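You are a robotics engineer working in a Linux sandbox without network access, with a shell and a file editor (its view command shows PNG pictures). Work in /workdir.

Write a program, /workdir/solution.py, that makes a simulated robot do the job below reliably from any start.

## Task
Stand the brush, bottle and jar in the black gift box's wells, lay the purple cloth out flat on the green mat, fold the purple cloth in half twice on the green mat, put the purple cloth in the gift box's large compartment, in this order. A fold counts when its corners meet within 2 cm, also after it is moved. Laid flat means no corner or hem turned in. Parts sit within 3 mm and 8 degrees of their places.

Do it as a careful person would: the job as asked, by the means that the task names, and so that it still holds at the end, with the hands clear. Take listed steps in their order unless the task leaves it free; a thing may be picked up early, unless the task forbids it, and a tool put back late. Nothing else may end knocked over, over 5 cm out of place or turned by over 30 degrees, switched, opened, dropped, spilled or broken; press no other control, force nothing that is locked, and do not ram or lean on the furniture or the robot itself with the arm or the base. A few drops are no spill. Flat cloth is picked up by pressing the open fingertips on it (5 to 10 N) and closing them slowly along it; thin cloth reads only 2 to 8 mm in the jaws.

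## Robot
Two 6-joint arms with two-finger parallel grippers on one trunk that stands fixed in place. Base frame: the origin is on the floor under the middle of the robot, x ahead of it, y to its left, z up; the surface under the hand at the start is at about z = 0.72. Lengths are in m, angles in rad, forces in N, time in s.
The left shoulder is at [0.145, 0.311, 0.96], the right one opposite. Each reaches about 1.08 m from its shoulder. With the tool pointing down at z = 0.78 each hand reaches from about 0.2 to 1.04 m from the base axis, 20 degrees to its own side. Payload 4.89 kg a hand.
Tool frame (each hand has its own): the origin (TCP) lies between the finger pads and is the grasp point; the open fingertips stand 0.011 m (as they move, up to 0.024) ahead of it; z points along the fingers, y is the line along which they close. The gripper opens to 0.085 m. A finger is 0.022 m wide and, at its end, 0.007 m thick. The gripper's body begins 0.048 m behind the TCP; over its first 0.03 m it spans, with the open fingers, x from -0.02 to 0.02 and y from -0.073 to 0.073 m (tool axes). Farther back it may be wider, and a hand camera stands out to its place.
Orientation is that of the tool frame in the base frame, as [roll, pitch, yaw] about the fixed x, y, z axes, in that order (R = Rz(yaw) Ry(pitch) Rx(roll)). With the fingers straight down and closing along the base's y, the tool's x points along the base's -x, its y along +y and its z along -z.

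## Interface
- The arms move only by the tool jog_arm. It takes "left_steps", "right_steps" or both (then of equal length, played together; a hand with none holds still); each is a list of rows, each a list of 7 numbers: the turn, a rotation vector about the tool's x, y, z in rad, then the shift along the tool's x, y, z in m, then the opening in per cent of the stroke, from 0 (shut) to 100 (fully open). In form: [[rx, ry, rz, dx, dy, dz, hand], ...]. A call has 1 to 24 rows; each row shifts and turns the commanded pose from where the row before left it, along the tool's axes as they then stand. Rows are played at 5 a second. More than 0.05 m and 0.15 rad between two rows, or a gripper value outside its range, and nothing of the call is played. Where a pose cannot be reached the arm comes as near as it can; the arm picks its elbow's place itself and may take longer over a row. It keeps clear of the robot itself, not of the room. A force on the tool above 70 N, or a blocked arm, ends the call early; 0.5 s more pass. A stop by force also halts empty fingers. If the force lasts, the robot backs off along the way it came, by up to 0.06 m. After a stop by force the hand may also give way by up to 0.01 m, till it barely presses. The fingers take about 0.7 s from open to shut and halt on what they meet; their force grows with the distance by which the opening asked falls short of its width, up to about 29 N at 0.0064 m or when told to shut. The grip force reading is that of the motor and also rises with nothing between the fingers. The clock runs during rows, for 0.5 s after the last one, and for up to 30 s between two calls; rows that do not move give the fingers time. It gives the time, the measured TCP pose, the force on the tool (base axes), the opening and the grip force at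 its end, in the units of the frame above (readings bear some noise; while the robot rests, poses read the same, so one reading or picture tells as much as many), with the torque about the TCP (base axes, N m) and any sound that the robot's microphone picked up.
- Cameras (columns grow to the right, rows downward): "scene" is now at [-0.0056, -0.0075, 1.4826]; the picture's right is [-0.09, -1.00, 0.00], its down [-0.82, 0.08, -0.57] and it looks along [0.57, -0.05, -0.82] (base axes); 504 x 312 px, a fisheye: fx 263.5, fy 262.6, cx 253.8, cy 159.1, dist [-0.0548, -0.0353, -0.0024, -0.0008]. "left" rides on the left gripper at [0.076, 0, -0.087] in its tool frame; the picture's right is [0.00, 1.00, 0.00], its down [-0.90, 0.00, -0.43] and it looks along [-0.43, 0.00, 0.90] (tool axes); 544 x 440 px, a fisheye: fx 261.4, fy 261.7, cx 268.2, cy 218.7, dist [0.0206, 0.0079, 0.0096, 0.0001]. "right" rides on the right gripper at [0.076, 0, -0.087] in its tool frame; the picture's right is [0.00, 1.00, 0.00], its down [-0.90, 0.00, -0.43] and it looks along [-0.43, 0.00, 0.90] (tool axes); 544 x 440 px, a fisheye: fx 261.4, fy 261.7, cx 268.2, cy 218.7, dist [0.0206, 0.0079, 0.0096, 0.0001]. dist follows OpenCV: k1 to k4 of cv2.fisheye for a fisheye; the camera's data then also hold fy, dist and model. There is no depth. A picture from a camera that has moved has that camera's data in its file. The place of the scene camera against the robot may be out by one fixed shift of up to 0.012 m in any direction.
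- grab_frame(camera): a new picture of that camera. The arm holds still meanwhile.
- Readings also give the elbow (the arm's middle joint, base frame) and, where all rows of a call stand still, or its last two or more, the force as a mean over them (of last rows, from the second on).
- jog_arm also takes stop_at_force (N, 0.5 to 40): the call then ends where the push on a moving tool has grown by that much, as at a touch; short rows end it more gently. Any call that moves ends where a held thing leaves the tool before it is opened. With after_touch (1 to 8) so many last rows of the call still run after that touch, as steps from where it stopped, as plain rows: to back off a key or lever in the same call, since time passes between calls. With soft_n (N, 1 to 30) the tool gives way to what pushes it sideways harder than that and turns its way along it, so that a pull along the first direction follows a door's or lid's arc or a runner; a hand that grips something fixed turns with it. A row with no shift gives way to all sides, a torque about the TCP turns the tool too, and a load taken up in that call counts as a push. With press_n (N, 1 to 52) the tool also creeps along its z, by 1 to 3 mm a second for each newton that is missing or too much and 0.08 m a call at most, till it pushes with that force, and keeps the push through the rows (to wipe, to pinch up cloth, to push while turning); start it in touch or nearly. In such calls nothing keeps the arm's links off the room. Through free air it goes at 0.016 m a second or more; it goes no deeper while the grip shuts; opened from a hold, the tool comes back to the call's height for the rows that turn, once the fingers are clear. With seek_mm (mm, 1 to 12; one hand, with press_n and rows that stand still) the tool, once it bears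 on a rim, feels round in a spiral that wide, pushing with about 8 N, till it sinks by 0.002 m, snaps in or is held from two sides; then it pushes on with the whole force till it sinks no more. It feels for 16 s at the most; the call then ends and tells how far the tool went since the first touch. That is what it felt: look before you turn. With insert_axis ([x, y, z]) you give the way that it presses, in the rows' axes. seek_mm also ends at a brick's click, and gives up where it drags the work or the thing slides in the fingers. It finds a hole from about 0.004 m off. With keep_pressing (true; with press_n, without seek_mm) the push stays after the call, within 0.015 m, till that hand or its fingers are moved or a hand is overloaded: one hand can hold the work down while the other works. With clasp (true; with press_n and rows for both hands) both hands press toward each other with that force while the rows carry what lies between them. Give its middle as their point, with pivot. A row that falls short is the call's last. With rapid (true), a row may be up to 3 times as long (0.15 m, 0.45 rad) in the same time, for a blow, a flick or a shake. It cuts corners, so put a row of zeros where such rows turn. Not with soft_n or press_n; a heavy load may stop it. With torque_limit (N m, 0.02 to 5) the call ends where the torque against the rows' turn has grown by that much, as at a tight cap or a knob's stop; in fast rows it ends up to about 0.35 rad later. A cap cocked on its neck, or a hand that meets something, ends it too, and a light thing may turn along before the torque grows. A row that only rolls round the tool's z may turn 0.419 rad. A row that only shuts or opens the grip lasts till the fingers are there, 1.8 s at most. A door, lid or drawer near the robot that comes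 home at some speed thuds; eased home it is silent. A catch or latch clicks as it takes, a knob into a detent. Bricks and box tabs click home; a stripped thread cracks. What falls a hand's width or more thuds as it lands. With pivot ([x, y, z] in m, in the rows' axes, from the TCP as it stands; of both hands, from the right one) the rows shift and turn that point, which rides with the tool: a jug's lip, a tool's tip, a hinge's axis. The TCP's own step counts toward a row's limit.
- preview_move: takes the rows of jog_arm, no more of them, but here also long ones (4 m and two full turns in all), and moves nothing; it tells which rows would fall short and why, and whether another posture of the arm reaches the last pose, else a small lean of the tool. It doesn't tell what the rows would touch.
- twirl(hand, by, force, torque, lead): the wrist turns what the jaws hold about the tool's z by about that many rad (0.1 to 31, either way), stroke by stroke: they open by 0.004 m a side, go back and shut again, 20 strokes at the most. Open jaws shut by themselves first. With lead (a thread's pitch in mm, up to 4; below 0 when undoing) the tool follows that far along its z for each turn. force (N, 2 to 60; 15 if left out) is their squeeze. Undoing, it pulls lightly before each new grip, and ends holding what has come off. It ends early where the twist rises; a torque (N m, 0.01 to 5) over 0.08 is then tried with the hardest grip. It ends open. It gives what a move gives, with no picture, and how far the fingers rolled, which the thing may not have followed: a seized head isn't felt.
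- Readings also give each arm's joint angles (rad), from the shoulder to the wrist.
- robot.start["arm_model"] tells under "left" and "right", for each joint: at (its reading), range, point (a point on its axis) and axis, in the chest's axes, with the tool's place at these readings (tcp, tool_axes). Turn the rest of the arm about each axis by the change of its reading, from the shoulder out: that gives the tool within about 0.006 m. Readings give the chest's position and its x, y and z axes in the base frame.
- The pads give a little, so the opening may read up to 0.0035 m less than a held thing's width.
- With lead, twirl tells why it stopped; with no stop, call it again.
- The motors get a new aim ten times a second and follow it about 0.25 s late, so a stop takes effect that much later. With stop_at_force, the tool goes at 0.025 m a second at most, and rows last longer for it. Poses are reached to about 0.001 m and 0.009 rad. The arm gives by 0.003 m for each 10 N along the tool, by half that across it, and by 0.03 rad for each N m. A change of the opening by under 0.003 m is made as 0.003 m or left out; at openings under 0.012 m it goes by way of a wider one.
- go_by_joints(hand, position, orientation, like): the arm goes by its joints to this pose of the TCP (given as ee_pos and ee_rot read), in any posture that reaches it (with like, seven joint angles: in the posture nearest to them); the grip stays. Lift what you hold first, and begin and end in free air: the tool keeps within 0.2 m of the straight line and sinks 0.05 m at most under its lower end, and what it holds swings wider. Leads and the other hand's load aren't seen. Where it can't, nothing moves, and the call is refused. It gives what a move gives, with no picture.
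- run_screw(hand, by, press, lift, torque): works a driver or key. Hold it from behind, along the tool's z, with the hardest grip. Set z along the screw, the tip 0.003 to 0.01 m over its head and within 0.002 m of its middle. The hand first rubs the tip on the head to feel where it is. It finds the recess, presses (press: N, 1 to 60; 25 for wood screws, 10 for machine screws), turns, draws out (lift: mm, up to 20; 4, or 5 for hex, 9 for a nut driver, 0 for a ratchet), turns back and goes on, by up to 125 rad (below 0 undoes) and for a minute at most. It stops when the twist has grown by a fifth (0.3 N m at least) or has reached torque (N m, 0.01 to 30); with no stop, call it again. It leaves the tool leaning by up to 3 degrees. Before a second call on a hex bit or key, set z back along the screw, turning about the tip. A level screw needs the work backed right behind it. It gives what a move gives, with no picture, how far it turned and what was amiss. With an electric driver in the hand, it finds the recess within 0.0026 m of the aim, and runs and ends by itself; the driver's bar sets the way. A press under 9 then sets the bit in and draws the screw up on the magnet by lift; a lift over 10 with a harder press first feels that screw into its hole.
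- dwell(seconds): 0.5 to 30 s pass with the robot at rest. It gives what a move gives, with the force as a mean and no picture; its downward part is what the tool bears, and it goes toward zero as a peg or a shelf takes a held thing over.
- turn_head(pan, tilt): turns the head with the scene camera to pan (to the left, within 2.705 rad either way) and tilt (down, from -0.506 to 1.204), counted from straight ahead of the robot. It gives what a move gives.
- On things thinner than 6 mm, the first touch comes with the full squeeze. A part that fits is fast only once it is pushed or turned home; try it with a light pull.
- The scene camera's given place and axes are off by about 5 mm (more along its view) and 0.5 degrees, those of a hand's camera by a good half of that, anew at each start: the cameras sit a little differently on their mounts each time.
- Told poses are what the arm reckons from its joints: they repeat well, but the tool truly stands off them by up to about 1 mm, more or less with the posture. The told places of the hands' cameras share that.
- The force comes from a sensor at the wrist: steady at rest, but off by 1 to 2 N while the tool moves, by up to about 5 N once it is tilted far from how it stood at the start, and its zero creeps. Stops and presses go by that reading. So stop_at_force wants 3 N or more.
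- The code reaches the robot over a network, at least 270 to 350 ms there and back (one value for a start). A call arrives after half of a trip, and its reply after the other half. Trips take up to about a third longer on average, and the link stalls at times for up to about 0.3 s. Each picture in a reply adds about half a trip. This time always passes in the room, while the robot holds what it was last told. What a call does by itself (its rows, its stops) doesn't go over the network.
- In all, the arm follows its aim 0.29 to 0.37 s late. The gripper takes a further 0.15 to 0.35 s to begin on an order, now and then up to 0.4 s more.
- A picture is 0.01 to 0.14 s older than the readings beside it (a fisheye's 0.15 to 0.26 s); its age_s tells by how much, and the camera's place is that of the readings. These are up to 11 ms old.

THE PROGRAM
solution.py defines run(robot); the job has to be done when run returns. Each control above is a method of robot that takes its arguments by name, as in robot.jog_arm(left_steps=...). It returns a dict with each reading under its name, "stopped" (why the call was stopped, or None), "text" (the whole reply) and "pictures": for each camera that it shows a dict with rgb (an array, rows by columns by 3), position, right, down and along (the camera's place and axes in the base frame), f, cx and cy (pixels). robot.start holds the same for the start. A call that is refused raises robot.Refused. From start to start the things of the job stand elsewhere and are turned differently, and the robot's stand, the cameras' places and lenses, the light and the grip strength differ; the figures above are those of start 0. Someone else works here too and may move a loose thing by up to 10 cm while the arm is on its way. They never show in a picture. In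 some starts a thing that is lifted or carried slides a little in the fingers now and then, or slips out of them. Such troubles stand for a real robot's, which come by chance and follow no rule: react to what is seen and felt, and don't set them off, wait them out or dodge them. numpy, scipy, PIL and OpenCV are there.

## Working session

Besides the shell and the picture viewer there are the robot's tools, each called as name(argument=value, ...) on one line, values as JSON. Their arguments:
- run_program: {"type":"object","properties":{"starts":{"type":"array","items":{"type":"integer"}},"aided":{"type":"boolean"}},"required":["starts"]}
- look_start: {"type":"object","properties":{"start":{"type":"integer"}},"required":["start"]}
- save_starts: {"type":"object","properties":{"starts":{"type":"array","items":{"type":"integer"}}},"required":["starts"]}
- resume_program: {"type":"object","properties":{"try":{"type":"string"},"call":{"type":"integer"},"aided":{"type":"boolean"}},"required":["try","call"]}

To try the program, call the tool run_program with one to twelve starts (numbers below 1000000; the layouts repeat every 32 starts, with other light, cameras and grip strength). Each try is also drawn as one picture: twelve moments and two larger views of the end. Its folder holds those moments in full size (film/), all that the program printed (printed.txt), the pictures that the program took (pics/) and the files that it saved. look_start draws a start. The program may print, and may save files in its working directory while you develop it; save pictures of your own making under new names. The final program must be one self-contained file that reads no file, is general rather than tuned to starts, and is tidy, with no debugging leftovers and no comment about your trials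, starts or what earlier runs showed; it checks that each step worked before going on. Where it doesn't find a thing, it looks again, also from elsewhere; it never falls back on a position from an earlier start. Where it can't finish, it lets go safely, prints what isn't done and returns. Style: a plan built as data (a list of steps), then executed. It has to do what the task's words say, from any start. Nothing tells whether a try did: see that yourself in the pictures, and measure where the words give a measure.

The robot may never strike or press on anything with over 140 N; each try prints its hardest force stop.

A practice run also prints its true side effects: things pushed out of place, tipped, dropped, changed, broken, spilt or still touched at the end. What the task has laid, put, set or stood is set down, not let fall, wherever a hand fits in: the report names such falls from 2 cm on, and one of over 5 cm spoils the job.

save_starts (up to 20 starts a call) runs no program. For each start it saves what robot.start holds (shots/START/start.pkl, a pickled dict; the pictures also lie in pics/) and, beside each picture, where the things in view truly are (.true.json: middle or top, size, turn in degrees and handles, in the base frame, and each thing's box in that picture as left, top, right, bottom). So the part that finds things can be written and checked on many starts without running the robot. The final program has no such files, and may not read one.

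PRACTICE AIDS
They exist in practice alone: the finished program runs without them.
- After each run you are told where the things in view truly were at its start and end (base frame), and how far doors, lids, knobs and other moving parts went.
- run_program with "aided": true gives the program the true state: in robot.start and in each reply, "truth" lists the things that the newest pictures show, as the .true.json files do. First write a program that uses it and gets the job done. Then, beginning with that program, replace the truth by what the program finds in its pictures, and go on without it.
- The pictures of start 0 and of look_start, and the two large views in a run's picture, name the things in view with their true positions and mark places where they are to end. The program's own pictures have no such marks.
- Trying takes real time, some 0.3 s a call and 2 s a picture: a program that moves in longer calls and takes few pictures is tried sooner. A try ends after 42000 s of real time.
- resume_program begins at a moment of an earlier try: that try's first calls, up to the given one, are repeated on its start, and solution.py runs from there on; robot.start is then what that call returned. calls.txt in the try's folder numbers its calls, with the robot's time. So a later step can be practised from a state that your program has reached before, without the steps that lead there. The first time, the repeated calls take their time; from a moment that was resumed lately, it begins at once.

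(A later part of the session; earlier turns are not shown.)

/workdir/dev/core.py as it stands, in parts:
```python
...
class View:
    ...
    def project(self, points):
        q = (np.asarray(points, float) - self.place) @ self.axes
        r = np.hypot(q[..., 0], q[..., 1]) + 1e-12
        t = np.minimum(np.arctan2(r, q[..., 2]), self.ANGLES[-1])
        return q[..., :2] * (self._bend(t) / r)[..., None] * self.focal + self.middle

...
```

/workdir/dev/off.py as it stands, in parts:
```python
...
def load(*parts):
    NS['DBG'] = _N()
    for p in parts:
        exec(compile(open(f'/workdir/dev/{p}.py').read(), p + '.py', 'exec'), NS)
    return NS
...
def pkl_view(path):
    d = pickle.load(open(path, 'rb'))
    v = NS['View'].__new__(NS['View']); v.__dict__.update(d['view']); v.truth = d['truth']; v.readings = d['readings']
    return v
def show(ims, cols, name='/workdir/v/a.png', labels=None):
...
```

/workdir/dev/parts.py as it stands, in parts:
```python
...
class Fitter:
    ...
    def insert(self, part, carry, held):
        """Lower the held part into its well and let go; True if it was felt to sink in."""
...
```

```bash
cd /workdir; cat > t/w1.py <<'E'
import sys; sys.path.insert(0,'/workdir/dev')
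from off import *
N=load('core','things','sheet')
ims=[];labs=[]
for a in sys.argv[1:]:
    r,s,n=a.split(':'); v=pkl_view(f'/workdir/runs/{r}_start{s}/d/v{int(n):03d}.pkl'); im=v.rgb.astype(float)
    im=np.clip(im*1.5,0,255).astype(np.uint8); im=cv2.resize(im,None,fx=1.2,fy=1.2,interpolation=cv2.INTER_CUBIC)
    t=v.truth.get('purple cloth')
    if t:
        for i,c in enumerate(t['own_corners']):
            p=v.project(np.array(c))*1.2; cv2.circle(im,tuple(int(x) for x in p),2,[(255,255,0),(255,0,0),(0,255,0),(0,255,255)][i],-1)
    ims.append(im);labs.append(a)
show(ims,3,labels=labs)
E
python t/w1.py 018:9:97 018:9:100 018:9:101 018:3:93 018:3:96 018:3:97
```

```text
(1056, 1959, 3)
```

View /workdir/v/a.png

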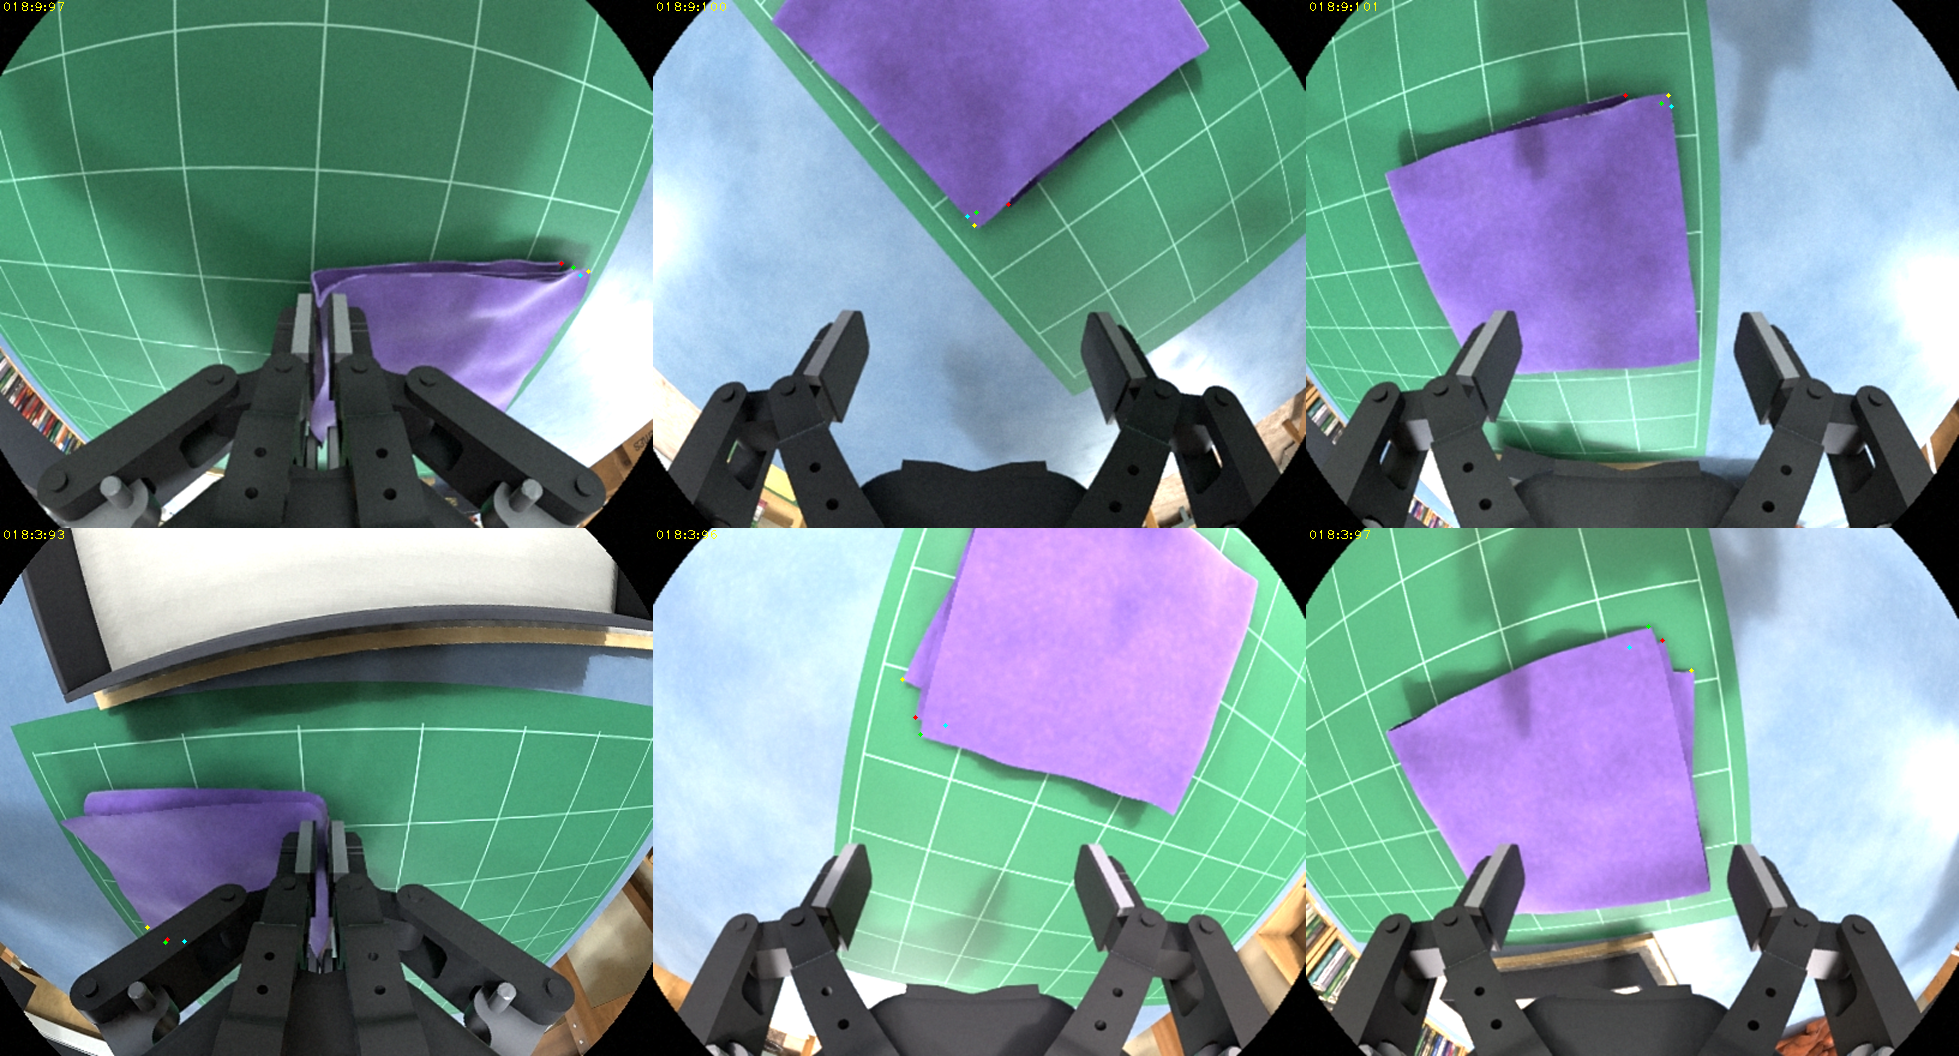

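```bash
cd /workdir; cat t/flat.py | head -30; python t/flat.py 018 | cut -c1-420
```

```text
import sys,re,glob
run=sys.argv[1]
for d in sorted(glob.glob(f'/workdir/runs/{run}_start*'),key=lambda r:int(r.split('start')[1])):
    L=open(d+'/log.txt').read().splitlines(); out=[]; t0=None
    for i,l in enumerate(L):
        m=re.match(r'\s*([\d.]+) (.*)',l)
        if not m: continue
        t=float(m[1]); r=m[2]
        if 'PARTS DONE' in r: t0=t
        if t0 is None: continue
        k=re.match(r'(heap|kite|hem|rough) v (\d+) open ([\d.]+)',r)
        if k:
            s=f"{k[1][0].upper() if k[1]!='heap' else 'P'}{int(float(k[3])*100)}"
            if k[1]=='rough': s+='('+str(min(map(int,re.findall(r'\d+',L[i+1].split('reach')[1]))))+')'
            out.append(s)
        elif 'span' in r: out.append('s'+str(int(float(r.split()[2])*1000)))
        elif 'TROUBLE' in r: out.append('!'+r.split()[2 if 'the' in r.split()[1] else 2][:4]+r.split()[-1][:4])
        elif 'FLAT' in r: out.append(f'FLAT@{t-t0:.0f}'); break
    print(d.split('start')[1],' '.join(out))
0 P18 K39 s255 H62 s230 !purpfing H92 s215 R96(192) R93(186) R94(191) R95(194) R93(191) H93 s228 !purpfing K39 s265 H65 s231 H96 s226 R93(185) R95(192) R93(190) R96(195) R95(193) H95 s217 R95(192)
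3 P20 K38 s308 H62 s222 H100 s222 R98(182) R96(192) R93(189) R97(199) FLAT@262
4 P21 K30 s226 H50 s209 R94(174) R97(189) R98(198) FLAT@189
6 P20 K46 s331 H45 s198 H47 s212 P48 K34 s316 H49 s219 H55 s192 H76 s223 R96(188) H93 s231 R93(165) H93 s217 H96 s209 H92 s208 H94 s207 !slipfing H91 s200 H90 s192 H92 s200 R92(160) H92 s207 R93(162) H93 s219
9 P18 K27 s219 H31 s197 H65 s172 H79 s219 R96(195) R94(191) !slipfing R94(193) H69 s219 R93(181) !slipfing R99(201) FLAT@391
10 P19 K31 s211 P36 K32 s258 H50 s216 H92 s205 R95(179) R97(192) R96(195) R92(189) R93(192) H93 s220 R95(189) R99(201) FLAT@430
16 P30 K35 s340 H44 s218 P51 K44 s264 H41 s207 H64 s210 R98(192) H98 !fingclot R93(179) H95 s232 H98 s209 R97(196) R94(191) H94 s216 R99(197) R94(194) R94(193) H97 s215 R98(197) R98(198) FLAT@794
19 P28 K30 s294 H42 s195 H82 s196 H86 s209 H93 s224 R93(160) H93 s207 H96 s219 R96(189) !armway !armway R99(196) !armway H96 !fingclot H93 s213 H99 s223 R98(193) R98(196) R100(200) FLAT@707
20 P19 K41 s360 P34 K32 s213 P35 K28 s210 H75 s207 R95(190) R96(193) R98(197) FLAT@377
23 P18 K37 s239 H49 s223 H94 s230 R94(184) R99(196) R100(202) FLAT@246
25 P21 K32 s241 H56 s208 R95(193) !armway R96(195) R92(188) !slipfing R96(194) H92 !fingclot H91 s223 H98 s211 R97(193) R99(200) FLAT@430
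31 P19 K33 s203 P26 K37 s287 H49 !purpfing K35 s290 H60 s225 R93(185) R95(190) R98(197) FLAT@358
```

```bash
cd /workdir; cat t/sides.py; cat t/corn.py | head -30; sed -n 134,140p dev/pinch.py; grep -n "mount" runs/018_start9/log.txt | head -3; python t/mock.py 0 4 16 2>&1 | tail -5
```

```text
import sys,re; sys.path.insert(0,'/workdir/dev')
from off import *
N=load('core','things','sheet'); U=N['unit']
run=sys.argv[1]; E=[]
for d in sorted(glob.glob(f'/workdir/runs/{run}_start*'),key=lambda r:int(r.split('start')[1])):
    L=open(d+'/log.txt').read().splitlines(); prev=''
    for i,l in enumerate(L):
        k=re.search(r' (heap|kite|hem|rough) v (\d+) open ([\d.]+)',l)
        if not k: continue
        if k[1]=='rough':
            v=pkl_view(f'{d}/d/v{int(k[2]):03d}.pkl'); c=np.array(v.truth['purple cloth']['own_corners']); m=c.mean(0)
            o=N['cloth_outline']([v],m[:2]); idx=[np.linalg.norm(o.corners-p[:2],axis=1).argmin() for p in c]
            tips=np.array([o.points[((o.points-o.middle)@U(q-o.middle)).argmax()] for q in o.corners])[idx]
            gaps=(np.linalg.norm(o.corners-o.middle,axis=1)-o.reaches)[idx]
            ts=np.linalg.norm((c-np.roll(c,-1,0))[:,:2],axis=1); ss=np.linalg.norm(tips-np.roll(tips,-1,0),axis=1)
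            f=lambda a:' '.join('%3d'%x for x in np.round(np.array(a)*1000))
            dg=[np.linalg.norm((c[0]-c[2])[:2]),np.linalg.norm((c[1]-c[3])[:2])]
            print(d.split('start')[1].rjust(2),prev[0] if prev else '-','true',f(ts),'| dg',f(dg),'| z',f(c[:,2]-.72),'| seen',f(ss),'| gap',f(gaps),'| %.2f'%o.share)
            E.append(ss-ts)
        prev=k[1]
E=np.array(E).ravel(); print(np.percentile(E*1000,[5,25,50,75,95]))
import sys,re; sys.path.insert(0,'/workdir/dev')
from off import *
N=load('core','things','sheet')
run=sys.argv[1]; ims=[];labs=[]
for d in sorted(glob.glob(f'/workdir/runs/{run}_start*'),key=lambda r:int(r.split('start')[1])):
    L=open(d+'/log.txt').read().splitlines(); prev=''
    for i,l in enumerate(L):
        k=re.search(r' (heap|kite|hem|rough) v (\d+) open ([\d.]+)',l)
        if not k: continue
        if k[1]=='rough' and prev=='hem':
            v=pkl_view(f'{d}/d/v{int(k[2]):03d}.pkl'); c=np.array(v.truth['purple cloth']['own_corners']); m=c.mean(0)
            r=np.linalg.norm((c-m)[:,:2],axis=1)
            for j in np.argsort(r)[:2]:
                ch=N['Chart'](c[j,:2]+0.02*N['unit']((m-c[j])[:2]),0.05,0.1/160,0.724)
                im=v.sample(v.rgb,ch.points).copy(); cv2.circle(im,tuple(int(x) for x in ch.cells(c[j,:2])),2,(255,255,0),1)
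                ims.append(np.clip(im*1.5,0,255)); labs.append(f"{d.split('start')[1]} r{r[j]*1000:.0f} z{(c[j,2]-.72)*1000:.0f}")
        prev=k[1]
show(ims[:60],12,labels=labs)

    def still_there(self, hand, outline, xy):
        """Whether the hand's camera shows the cloth round xy where the outline has it."""
        view, chart = self.arms.look(hand), Chart(xy, 0.07, 0.005, TABLE + 0.003)
        depth = outline.depth(chart.points[..., :2].reshape(-1, 2)).reshape(chart.size, -1)
        telling = view.shows(chart.points) & (np.abs(depth) > 0.007)
        wrong = ((view.sample(purpleness(view), chart.points) > 0) != (depth > 0))[telling]
2:  47.5 mount left [ 0.0061  1.1055  5.6863  3.0253 -0.7202 -6.58  ]
3:  88.1 mount right [-1.0115  1.3833 -3.5797 -0.3283  6.4028 -0.5503]
0 ok 0 t 452 flat 0.032 0.21 | iron 0.004 0.21 | f1 0.009 0.00 | f2 0.055 0.15 | stow 0.314 0.02 short 0.007 work [ 0.5  -0.28] mat [ 0.76 -0.26] [ 0.73 -0.22] 16
4 ok 0 t 438 flat 0.030 0.11 | iron 0.035 0.21 | f1 0.036 0.00 | f2 0.055 0.15 | stow 0.312 0.00 short 0 work [0.5  0.05] mat [0.44 0.01] [ 0.47 -0.  ] 14
16 ok 0 t 477 flat 0.006 0.48 | iron -0.001 0.57 | f1 0.006 0.49 | f2 0.023 0.18 | stow 0.349 0.00 short 0.008 work [ 0.5  -0.41] mat [ 0.76 -0.41] [ 0.72 -0.36] 16
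```

```bash
cd /workdir; python t/sides.py 018
```

```text
 0 h true 284 283 287 289 | dg 412 397 | z   4   1   4   4 | seen 275 279 280 282 | gap   8   9   1   7 | 1.00
 0 r true 276 281 285 288 | dg 386 413 | z   2   1   3   4 | seen 268 275 280 282 | gap   3   1  -1  13 | 0.96
 0 r true 289 290 290 287 | dg 423 395 | z   1   1   5   5 | seen 279 285 283 283 | gap  -1   0  -3   2 | 0.97
 0 r true 289 290 288 290 | dg 399 419 | z   1   1   3   6 | seen 282 283 280 283 | gap   0   5  -2   0 | 0.97
 0 r true 293 288 285 295 | dg 424 396 | z   1   1   4   4 | seen 282 282 278 287 | gap   3   1  -4  -4 | 0.96
 0 h true 281 285 266 283 | dg 403 386 | z   5   1   1   3 | seen 274 274 260 276 | gap  11  10   1   9 | 0.95
 0 r true 286 293 279 286 | dg 394 415 | z   5   1   1   4 | seen 278 283 273 281 | gap   4   7   3   3 | 0.98
 0 r true 288 287 281 294 | dg 422 391 | z   5   1   1   4 | seen 284 279 274 288 | gap  -2   1  -1   0 | 0.96
 0 r true 290 293 286 290 | dg 402 417 | z   4   1   1   5 | seen 284 284 276 287 | gap  -2   5   0   2 | 0.98
 0 r true 286 295 291 290 | dg 423 399 | z   5   1   1   5 | seen 280 287 283 286 | gap  -3   1   0  -1 | 0.97
 0 h true 287 274 280 296 | dg 404 400 | z   5   1  10   5 | seen 279 272 275 290 | gap   2  15  -1   3 | 0.98
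 3 h true 283 294 278 275 | dg 406 393 | z   8   4   1   1 | seen 277 288 271 268 | gap  10   4   7  20 | 1.01
 3 r true 292 292 277 290 | dg 417 397 | z   8   4   1   8 | seen 287 285 273 286 | gap  -1   3   8   1 | 0.99
 3 r true 286 289 285 290 | dg 391 421 | z   6   4   1   7 | seen 279 284 280 285 | gap  -2   1   1  -1 | 0.96
 3 r true 293 293 287 295 | dg 422 404 | z   5   5   1   7 | seen 287 288 282 291 | gap  -4   0   1  -4 | 0.99
 4 h true 285 261 240 284 | dg 349 403 | z  12   3   1   2 | seen 280 283 240 280 | gap   1   8  20   4 | 0.95
 4 r true 288 262 283 291 | dg 381 413 | z  11   4   1   2 | seen 282 268 285 287 | gap   0   3  14   4 | 1.00
 4 r true 281 294 294 287 | dg 410 408 | z  12   4   1   2 | seen 276 285 286 283 | gap   1   2   7   1 | 0.99
 6 h true 277 288 290 280 | dg 418 384 | z   3   9   1  17 | seen 273 283 290 276 | gap   5  10   3   5 | 1.00
 6 h true 285 283 235 254 | dg 380 365 | z   3   8   1   9 | seen 281 275 237 251 | gap   4   6  19  36 | 0.95
 6 h true 242 254 253 269 | dg 396 320 | z   6   1   1  10 | seen 274 231 263 266 | gap  14  33  12  17 | 0.95
 6 h true 234 256 258 272 | dg 393 324 | z   4   1   1   9 | seen 265 234 270 269 | gap  10  34  10  21 | 0.96
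 9 h true 286 288 293 288 | dg 413 404 | z   1   1   1   1 | seen 279 281 286 278 | gap   2   3   2   6 | 0.99
 9 r true 286 286 291 292 | dg 395 421 | z   1   1   1   1 | seen 279 279 283 282 | gap   0   0   1   5 | 0.97
 9 r true 288 293 293 289 | dg 424 398 | z   1   1   1   2 | seen 279 285 286 279 | gap  -4  -1   1  -1 | 0.96
 9 h true 275 278 255 292 | dg 384 395 | z   1   1   1   7 | seen 271 275 248 285 | gap   1  20  13  -1 | 0.95
 9 r true 291 295 293 291 | dg 413 415 | z   1   1   1   7 | seen 285 287 286 286 | gap   0   5   4  -1 | 1.01
 9 h true 280 287 291 284 | dg 403 404 | z   2   1   1   7 | seen 273 279 287 278 | gap   2  16   4   5 | 1.00
10 h true 270 280 285 262 | dg 388 388 | z   1  13   1   3 | seen 269 278 279 257 | gap  16  15   8   9 | 0.98
10 r true 281 279 283 285 | dg 409 389 | z   1  13   1   2 | seen 281 279 277 276 | gap   6   6   8   8 | 1.00
10 r true 290 288 285 285 | dg 402 409 | z   1  14   1   2 | seen 286 284 279 277 | gap   4   3   5   1 | 0.99
10 r true 286 287 283 290 | dg 425 384 | z   1  14   3   2 | seen 284 284 279 280 | gap   0  -2  -1  -2 | 0.95
10 r true 283 283 287 288 | dg 395 412 | z   1  14   4   3 | seen 284 285 281 280 | gap  -1   2  -2  -2 | 0.96
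10 h true 278 282 291 283 | dg 399 403 | z   2  14   2   4 | seen 275 280 285 275 | gap  10  11   2   2 | 0.99
10 r true 289 290 291 293 | dg 414 409 | z   3  14   2   4 | seen 287 287 285 286 | gap   3   3   2   0 | 1.01
16 h true 289 278 285 295 | dg 417 393 | z   4  15   6   1 | seen 285 280 281 288 | gap   1  12  -3   5 | 1.01
16 h true 245 272 287 281 | dg 391 375 | z   6  12   5   1 | seen 244 276 285 274 | gap  15  22   0   6 | 0.97
16 h true 280 282 287 288 | dg 405 399 | z   9  12   8   1 | seen 276 283 284 283 | gap   2   7   3   7 | 1.00
16 r true 288 286 283 284 | dg 387 419 | z   9   6   9   1 | seen 284 281 279 282 | gap   0   2  -1   3 | 0.97
16 h true 294 289 287 290 | dg 417 404 | z   6   5   9   1 | seen 288 285 283 286 | gap   1   4   0   3 | 1.01
16 r true 288 290 284 283 | dg 393 417 | z   7   5   9   1 | seen 284 284 281 278 | gap  -3   3  -2   1 | 0.97
16 r true 284 292 289 284 | dg 420 392 | z   8   5  10   1 | seen 279 290 288 278 | gap  -9   1   0   0 | 0.97
16 h true 293 287 286 295 | dg 412 409 | z   5   5   9   1 | seen 285 281 282 289 | gap  -2   9   1   3 | 1.00
16 r true 292 291 291 289 | dg 418 404 | z   5   5   9   1 | seen 286 289 287 283 | gap  -2   6  -2   2 | 1.01
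19 h true 295 272 207 289 | dg 345 399 | z   4   4   9   1 | seen 285 255 242 281 | gap   2  14  18  22 | 0.96
19 h true 288 283 274 282 | dg 397 400 | z   3   5   1   2 | seen 281 276 265 274 | gap   9  11   5  17 | 0.99
19 r true 285 290 287 289 | dg 406 409 | z   3   5   2   3 | seen 280 284 279 282 | gap   8   8   2   8 | 1.02
19 h true 288 284 281 287 | dg 403 404 | z   4   6   1   2 | seen 281 278 273 279 | gap   6   9   8   8 | 1.00
19 r true 285 290 293 287 | dg 415 402 | z   3   6   2   2 | seen 278 284 284 281 | gap   6   7   0   8 | 1.01
19 r true 291 293 291 291 | dg 412 411 | z   4   8   1   2 | seen 286 286 284 284 | gap   6   4   1   7 | 1.02
20 h true 282 276 278 283 | dg 387 404 | z   6   3  20   1 | seen 275 274 274 276 | gap   9  12   7   2 | 0.98
20 r true 288 283 278 293 | dg 406 402 | z   4   1  18   1 | seen 281 281 276 286 | gap  -1   3   7   0 | 0.98
20 r true 291 292 290 288 | dg 416 405 | z   4   1   8   1 | seen 287 288 285 280 | gap  -2   1   3   1 | 1.00
23 h true 283 275 287 275 | dg 407 386 | z   4   1   1   1 | seen 275 268 280 266 | gap   3  11  12  10 | 0.97
23 r true 294 292 288 285 | dg 412 408 | z   1   4   1   1 | seen 290 287 280 274 | gap   2   3   9   8 | 1.02
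23 r true 293 296 297 292 | dg 419 415 | z   1   4   1   1 | seen 289 291 288 281 | gap   2   2   3   5 | 1.03
23 h true 274 260 269 283 | dg 409 356 | z   1   5   4  14 | seen 266 257 260 285 | gap   9  25  11  10 | 0.97
23 h true 263 275 275 276 | dg 413 355 | z   1   5   2  12 | seen 259 267 268 278 | gap  13  22   6  13 | 0.97
23 r true 283 294 276 278 | dg 414 385 | z   2  11   3  12 | seen 282 290 266 281 | gap   7   5   2  13 | 1.00
25 h true 288 289 279 283 | dg 406 399 | z   1   6   1   4 | seen 285 284 272 275 | gap   3   4   9   2 | 0.98
25 r true 285 295 291 284 | dg 417 400 | z   1   5   1   3 | seen 280 288 284 276 | gap   4   2   3   0 | 0.99
25 r true 286 284 287 281 | dg 392 413 | z   1   3   1   4 | seen 278 278 280 274 | gap   1  14  -1  -4 | 0.95
25 r true 291 289 288 294 | dg 422 400 | z   1   5   1   5 | seen 286 284 281 287 | gap   2   3  -2  -6 | 0.98
25 h true 285 289 275 293 | dg 405 403 | z   6   5   2   2 | seen 281 282 268 285 | gap   2   7  12   6 | 1.00
25 r true 291 294 291 294 | dg 416 412 | z   6   7   2   2 | seen 288 290 283 287 | gap   0   3   3   5 | 1.02
31 h true 287 266 281 286 | dg 389 402 | z   1   1   1   3 | seen 281 258 275 276 | gap   4   6  12   9 | 0.96
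31 r true 286 290 290 287 | dg 424 391 | z   1   1   1   3 | seen 279 282 284 279 | gap  -2   2   4   2 | 0.97
31 r true 292 289 292 292 | dg 406 418 | z   1   1   1   7 | seen 284 281 288 286 | gap  -1   0   2   3 | 1.00
[-9.72984339 -7.47677239 -6.19621238 -4.12869958  1.73500721]
```

```bash
cd /workdir; for s in 0 3 4 6 9 10 16 19 20 23 25 31; do grep -B3 -A12 "stow pinch ('spine'" runs/018_start$s/log.txt | grep -E "FOLDED2|pinched3|hanging3|carried3|off lead|stowed v.*open" | cut -c1-170 | sed "s/^/$s /"; done; grep -h -A8 "stow" runs/016_start*/log.txt | head -30 | cut -c1-170
```

```text
4  673.0      pinched3 v 85 [0.0101] [[-103, -65, 2], [-81, -81, -14], [-103, -56, -14], [-107, -62, -13]]
4  680.8      hanging3 v 86 [0.0101] [[-44, -40, -105], [-6, -52, -150], [-5, -46, -113], [-20, -42, -111]]
4  686.2      carried3 v 87 [0.0101] [[-94, -69, 4], [-111, -58, 18], [-98, -59, -9], [-96, -63, -9]]
4  701.8 off lead/left [-32.   1.]
4  701.8 stowed v 89 open 0.24 top 45 sides [20 29  5 14] [[166, 274, 31], [180, 284, 41], [166, 283, 16], [167, 278, 18]]
4  701.8 FOLDED2 29 [[4, -6, 31], [-10, 5, 41], [4, 3, 16], [3, -2, 18]]
16 1307.2      pinched3 v 109 [0.0074] [[-68, -78, -14], [-101, -40, -9], [-106, -66, -14], [-104, -69, -14]]
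16 1313.3      hanging3 v 110 [0.0074] [[-14, -67, -81], [-10, -41, -105], [-14, -62, -107], [-16, -67, -100]]
16 1318.7      carried3 v 111 [0.0074] [[-57, -81, -14], [-97, -39, -7], [-100, -62, -14], [-102, -62, -13]]
16 1334.3 off lead/left [-18.   2.]
16 1334.3 stowed v 113 open 0.25 top 41 sides [58 23  1 48] [[-84, 272, 13], [-121, 316, 19], [-126, 294, 13], [-127, 294, 14]]
16 1334.3 FOLDED2 58 [[32, -19, 13], [-8, 21, 19], [-11, -1, 13], [-12, -1, 14]]
25 1057.8      pinched3 v 115 [0.0059] [[-94, -60, -6], [-87, -60, -14], [-102, -51, -13], [-101, -45, -12]]
25 1069.3      hanging3 v 116 [0.0059] [[-36, -68, -81], [-5, -43, -110], [-16, -54, -108], [-30, -48, -102]]
25 1074.8      carried3 v 117 [0.0059] [[-85, -66, -8], [-96, -44, -13], [-98, -49, -11], [-100, -48, -10]]
25 1089.7 off lead/left [-14.   9.]
25 1089.7 stowed v 119 open 0.23 top 47 sides [20  6  4 22] [[145, 598, 20], [128, 607, 13], [132, 611, 15], [130, 614, 16]]
25 1089.7 FOLDED2 22 [[7, -13, 20], [2, 6, 13], [-3, 2, 15], [-6, 5, 16]]
 111.2 {'unpinch': 4, 'iron': 0, 'two': 0.53, 'corner': (0.009, 0.05), 'cap': 640, 'fold1': (0.02, 0.05, 7, 0.0), 'fold2': [(0.0, 0.055, 6), (0.0, 0.07, 18), (0.055, 0.05
 126.4 heap v 24 open 0.18 top 77 sides [ 95 147 210  76] [[-103, -333, 1], [-196, -351, 1], [-325, -421, 10], [-163, -288, 10]]
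 126.4      seen 0.17 [ 59 215 107 191] gaps [ 9  8 12 44]
 139.9      nip right [-0.49  0.01  0.  ] from 0.048 holds 0.0032 True 7 [ 0.6 -0.8  5.5] 0.0286
 157.8 kite v 25 open 0.43 top 31 sides [ 26 244 174 110] [[-266, -17, 1], [-266, -43, 1], [-258, -287, 9], [-221, -117, 4]]
 157.8      seen 0.39 [226 155 237 136] gaps [ 6  5 27  6]
 172.1      nip left [-2.08  0.01 -0.  ] from 0.048 holds 0.0047 True 7 [-2.8  0.9  6.6] 0.0271
 178.1      span 0.216 0.236
 178.1      taut left opening 0.0047 [[7, 9, 12], [36, 58, -148]]
--
 430.3 stow pinch (-0.006, 0.05, 9, 0.12, 1)
 430.3      pinched3 v 46 [0.0032] [[-84, 71, -39], [-93, 54, -39], [-124, 62, -39], [-96, 59, -30]]
 436.5      hanging3 v 47 [0.0032] [[17, 68, -112], [11, 55, -100], [4, 66, -133], [-8, 61, -100]]
 461.5 off lead/left [-6. -0.]
 461.5 stowed v 49 open 0.25 top 53 sides [48 67 30 17] [[-85, 287, 13], [-43, 309, 16], [-83, 255, 13], [-76, 281, 26]]
 461.5      seen 0.25 [163 132 141 138] gaps [ 5  6 16  5]
 461.5 FOLDED2 67 [[4, 13, 13], [26, -29, 16], [-28, 11, 13], [-2, 4, 26]]
 461.5 {'unpinch': 8, 'iron': 9, 'two': 0.53, 'corner': (0.009, 0.05), 'cap': 640, 'fold1': (0.02, 0.05, 10, 0.45), 'fold2': [(0.0, 0.055, 12), (0.0, 0.08, 30)], 'turn': 
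 466.1 heap v 50 open 0.25 top 53 sides [48 67 30 17] [[-85, 287, 13], [-43, 309, 16], [-83, 255, 13], [-76, 281, 26]]
 466.1      seen 0.27 [174 137 146 143] gaps [ 6  7 15  4]
 484.7      nip right [ 0.56 -0.   -0.  ] from 0.048 holds 0.004 True 7 [-1.   2.2  6.9] 0.0409
 502.4 kite v 51 open 0.25 top 31 sides [48 66 33 49] [[-328, -211, 8], [-290, -240, 15], [-355, -249, 6], [-324, -259, 1]]
 502.4      seen 0.18 [150 171 150 171] gaps [19 28  5  8]
 502.4 TROUBLE there is no room to pinch the purple cloth
 514.2 heap v 52 open 0.28 top 30 sides [48 65 33 51] [[-327, -208, 6], [-292, -239, 17], [-355, -247, 5], [-325, -259, 1]]
 514.2      seen 0.29 [159 138 150 178] gaps [13 14  5 10]
--
 117.8 {'unpinch': 8, 'iron': 9, 'two': 0.53, 'corner': (0.009, 0.05), 'cap': 640, 'fold1': (0.02, 0.05, 10, 0.45), 'fold2': [(0.0, 0.055, 12), (0.0, 0.08, 30)], 'turn': 
 132.2 heap v 28 open 0.19 top 59 sides [113 125 198  88] [[179, -292, 6], [292, -295, 1], [381, -383, 4], [248, -237, 1]]
 132.2      seen 0.19 [113 128  86 182] gaps [10 15  3 10]
```

```bash
cd /workdir; python dev/grid.py 018 330 'pinched3|hanging3|carried3|stowed' 4,16,25,23 
```

```text
(1320, 1320)
```

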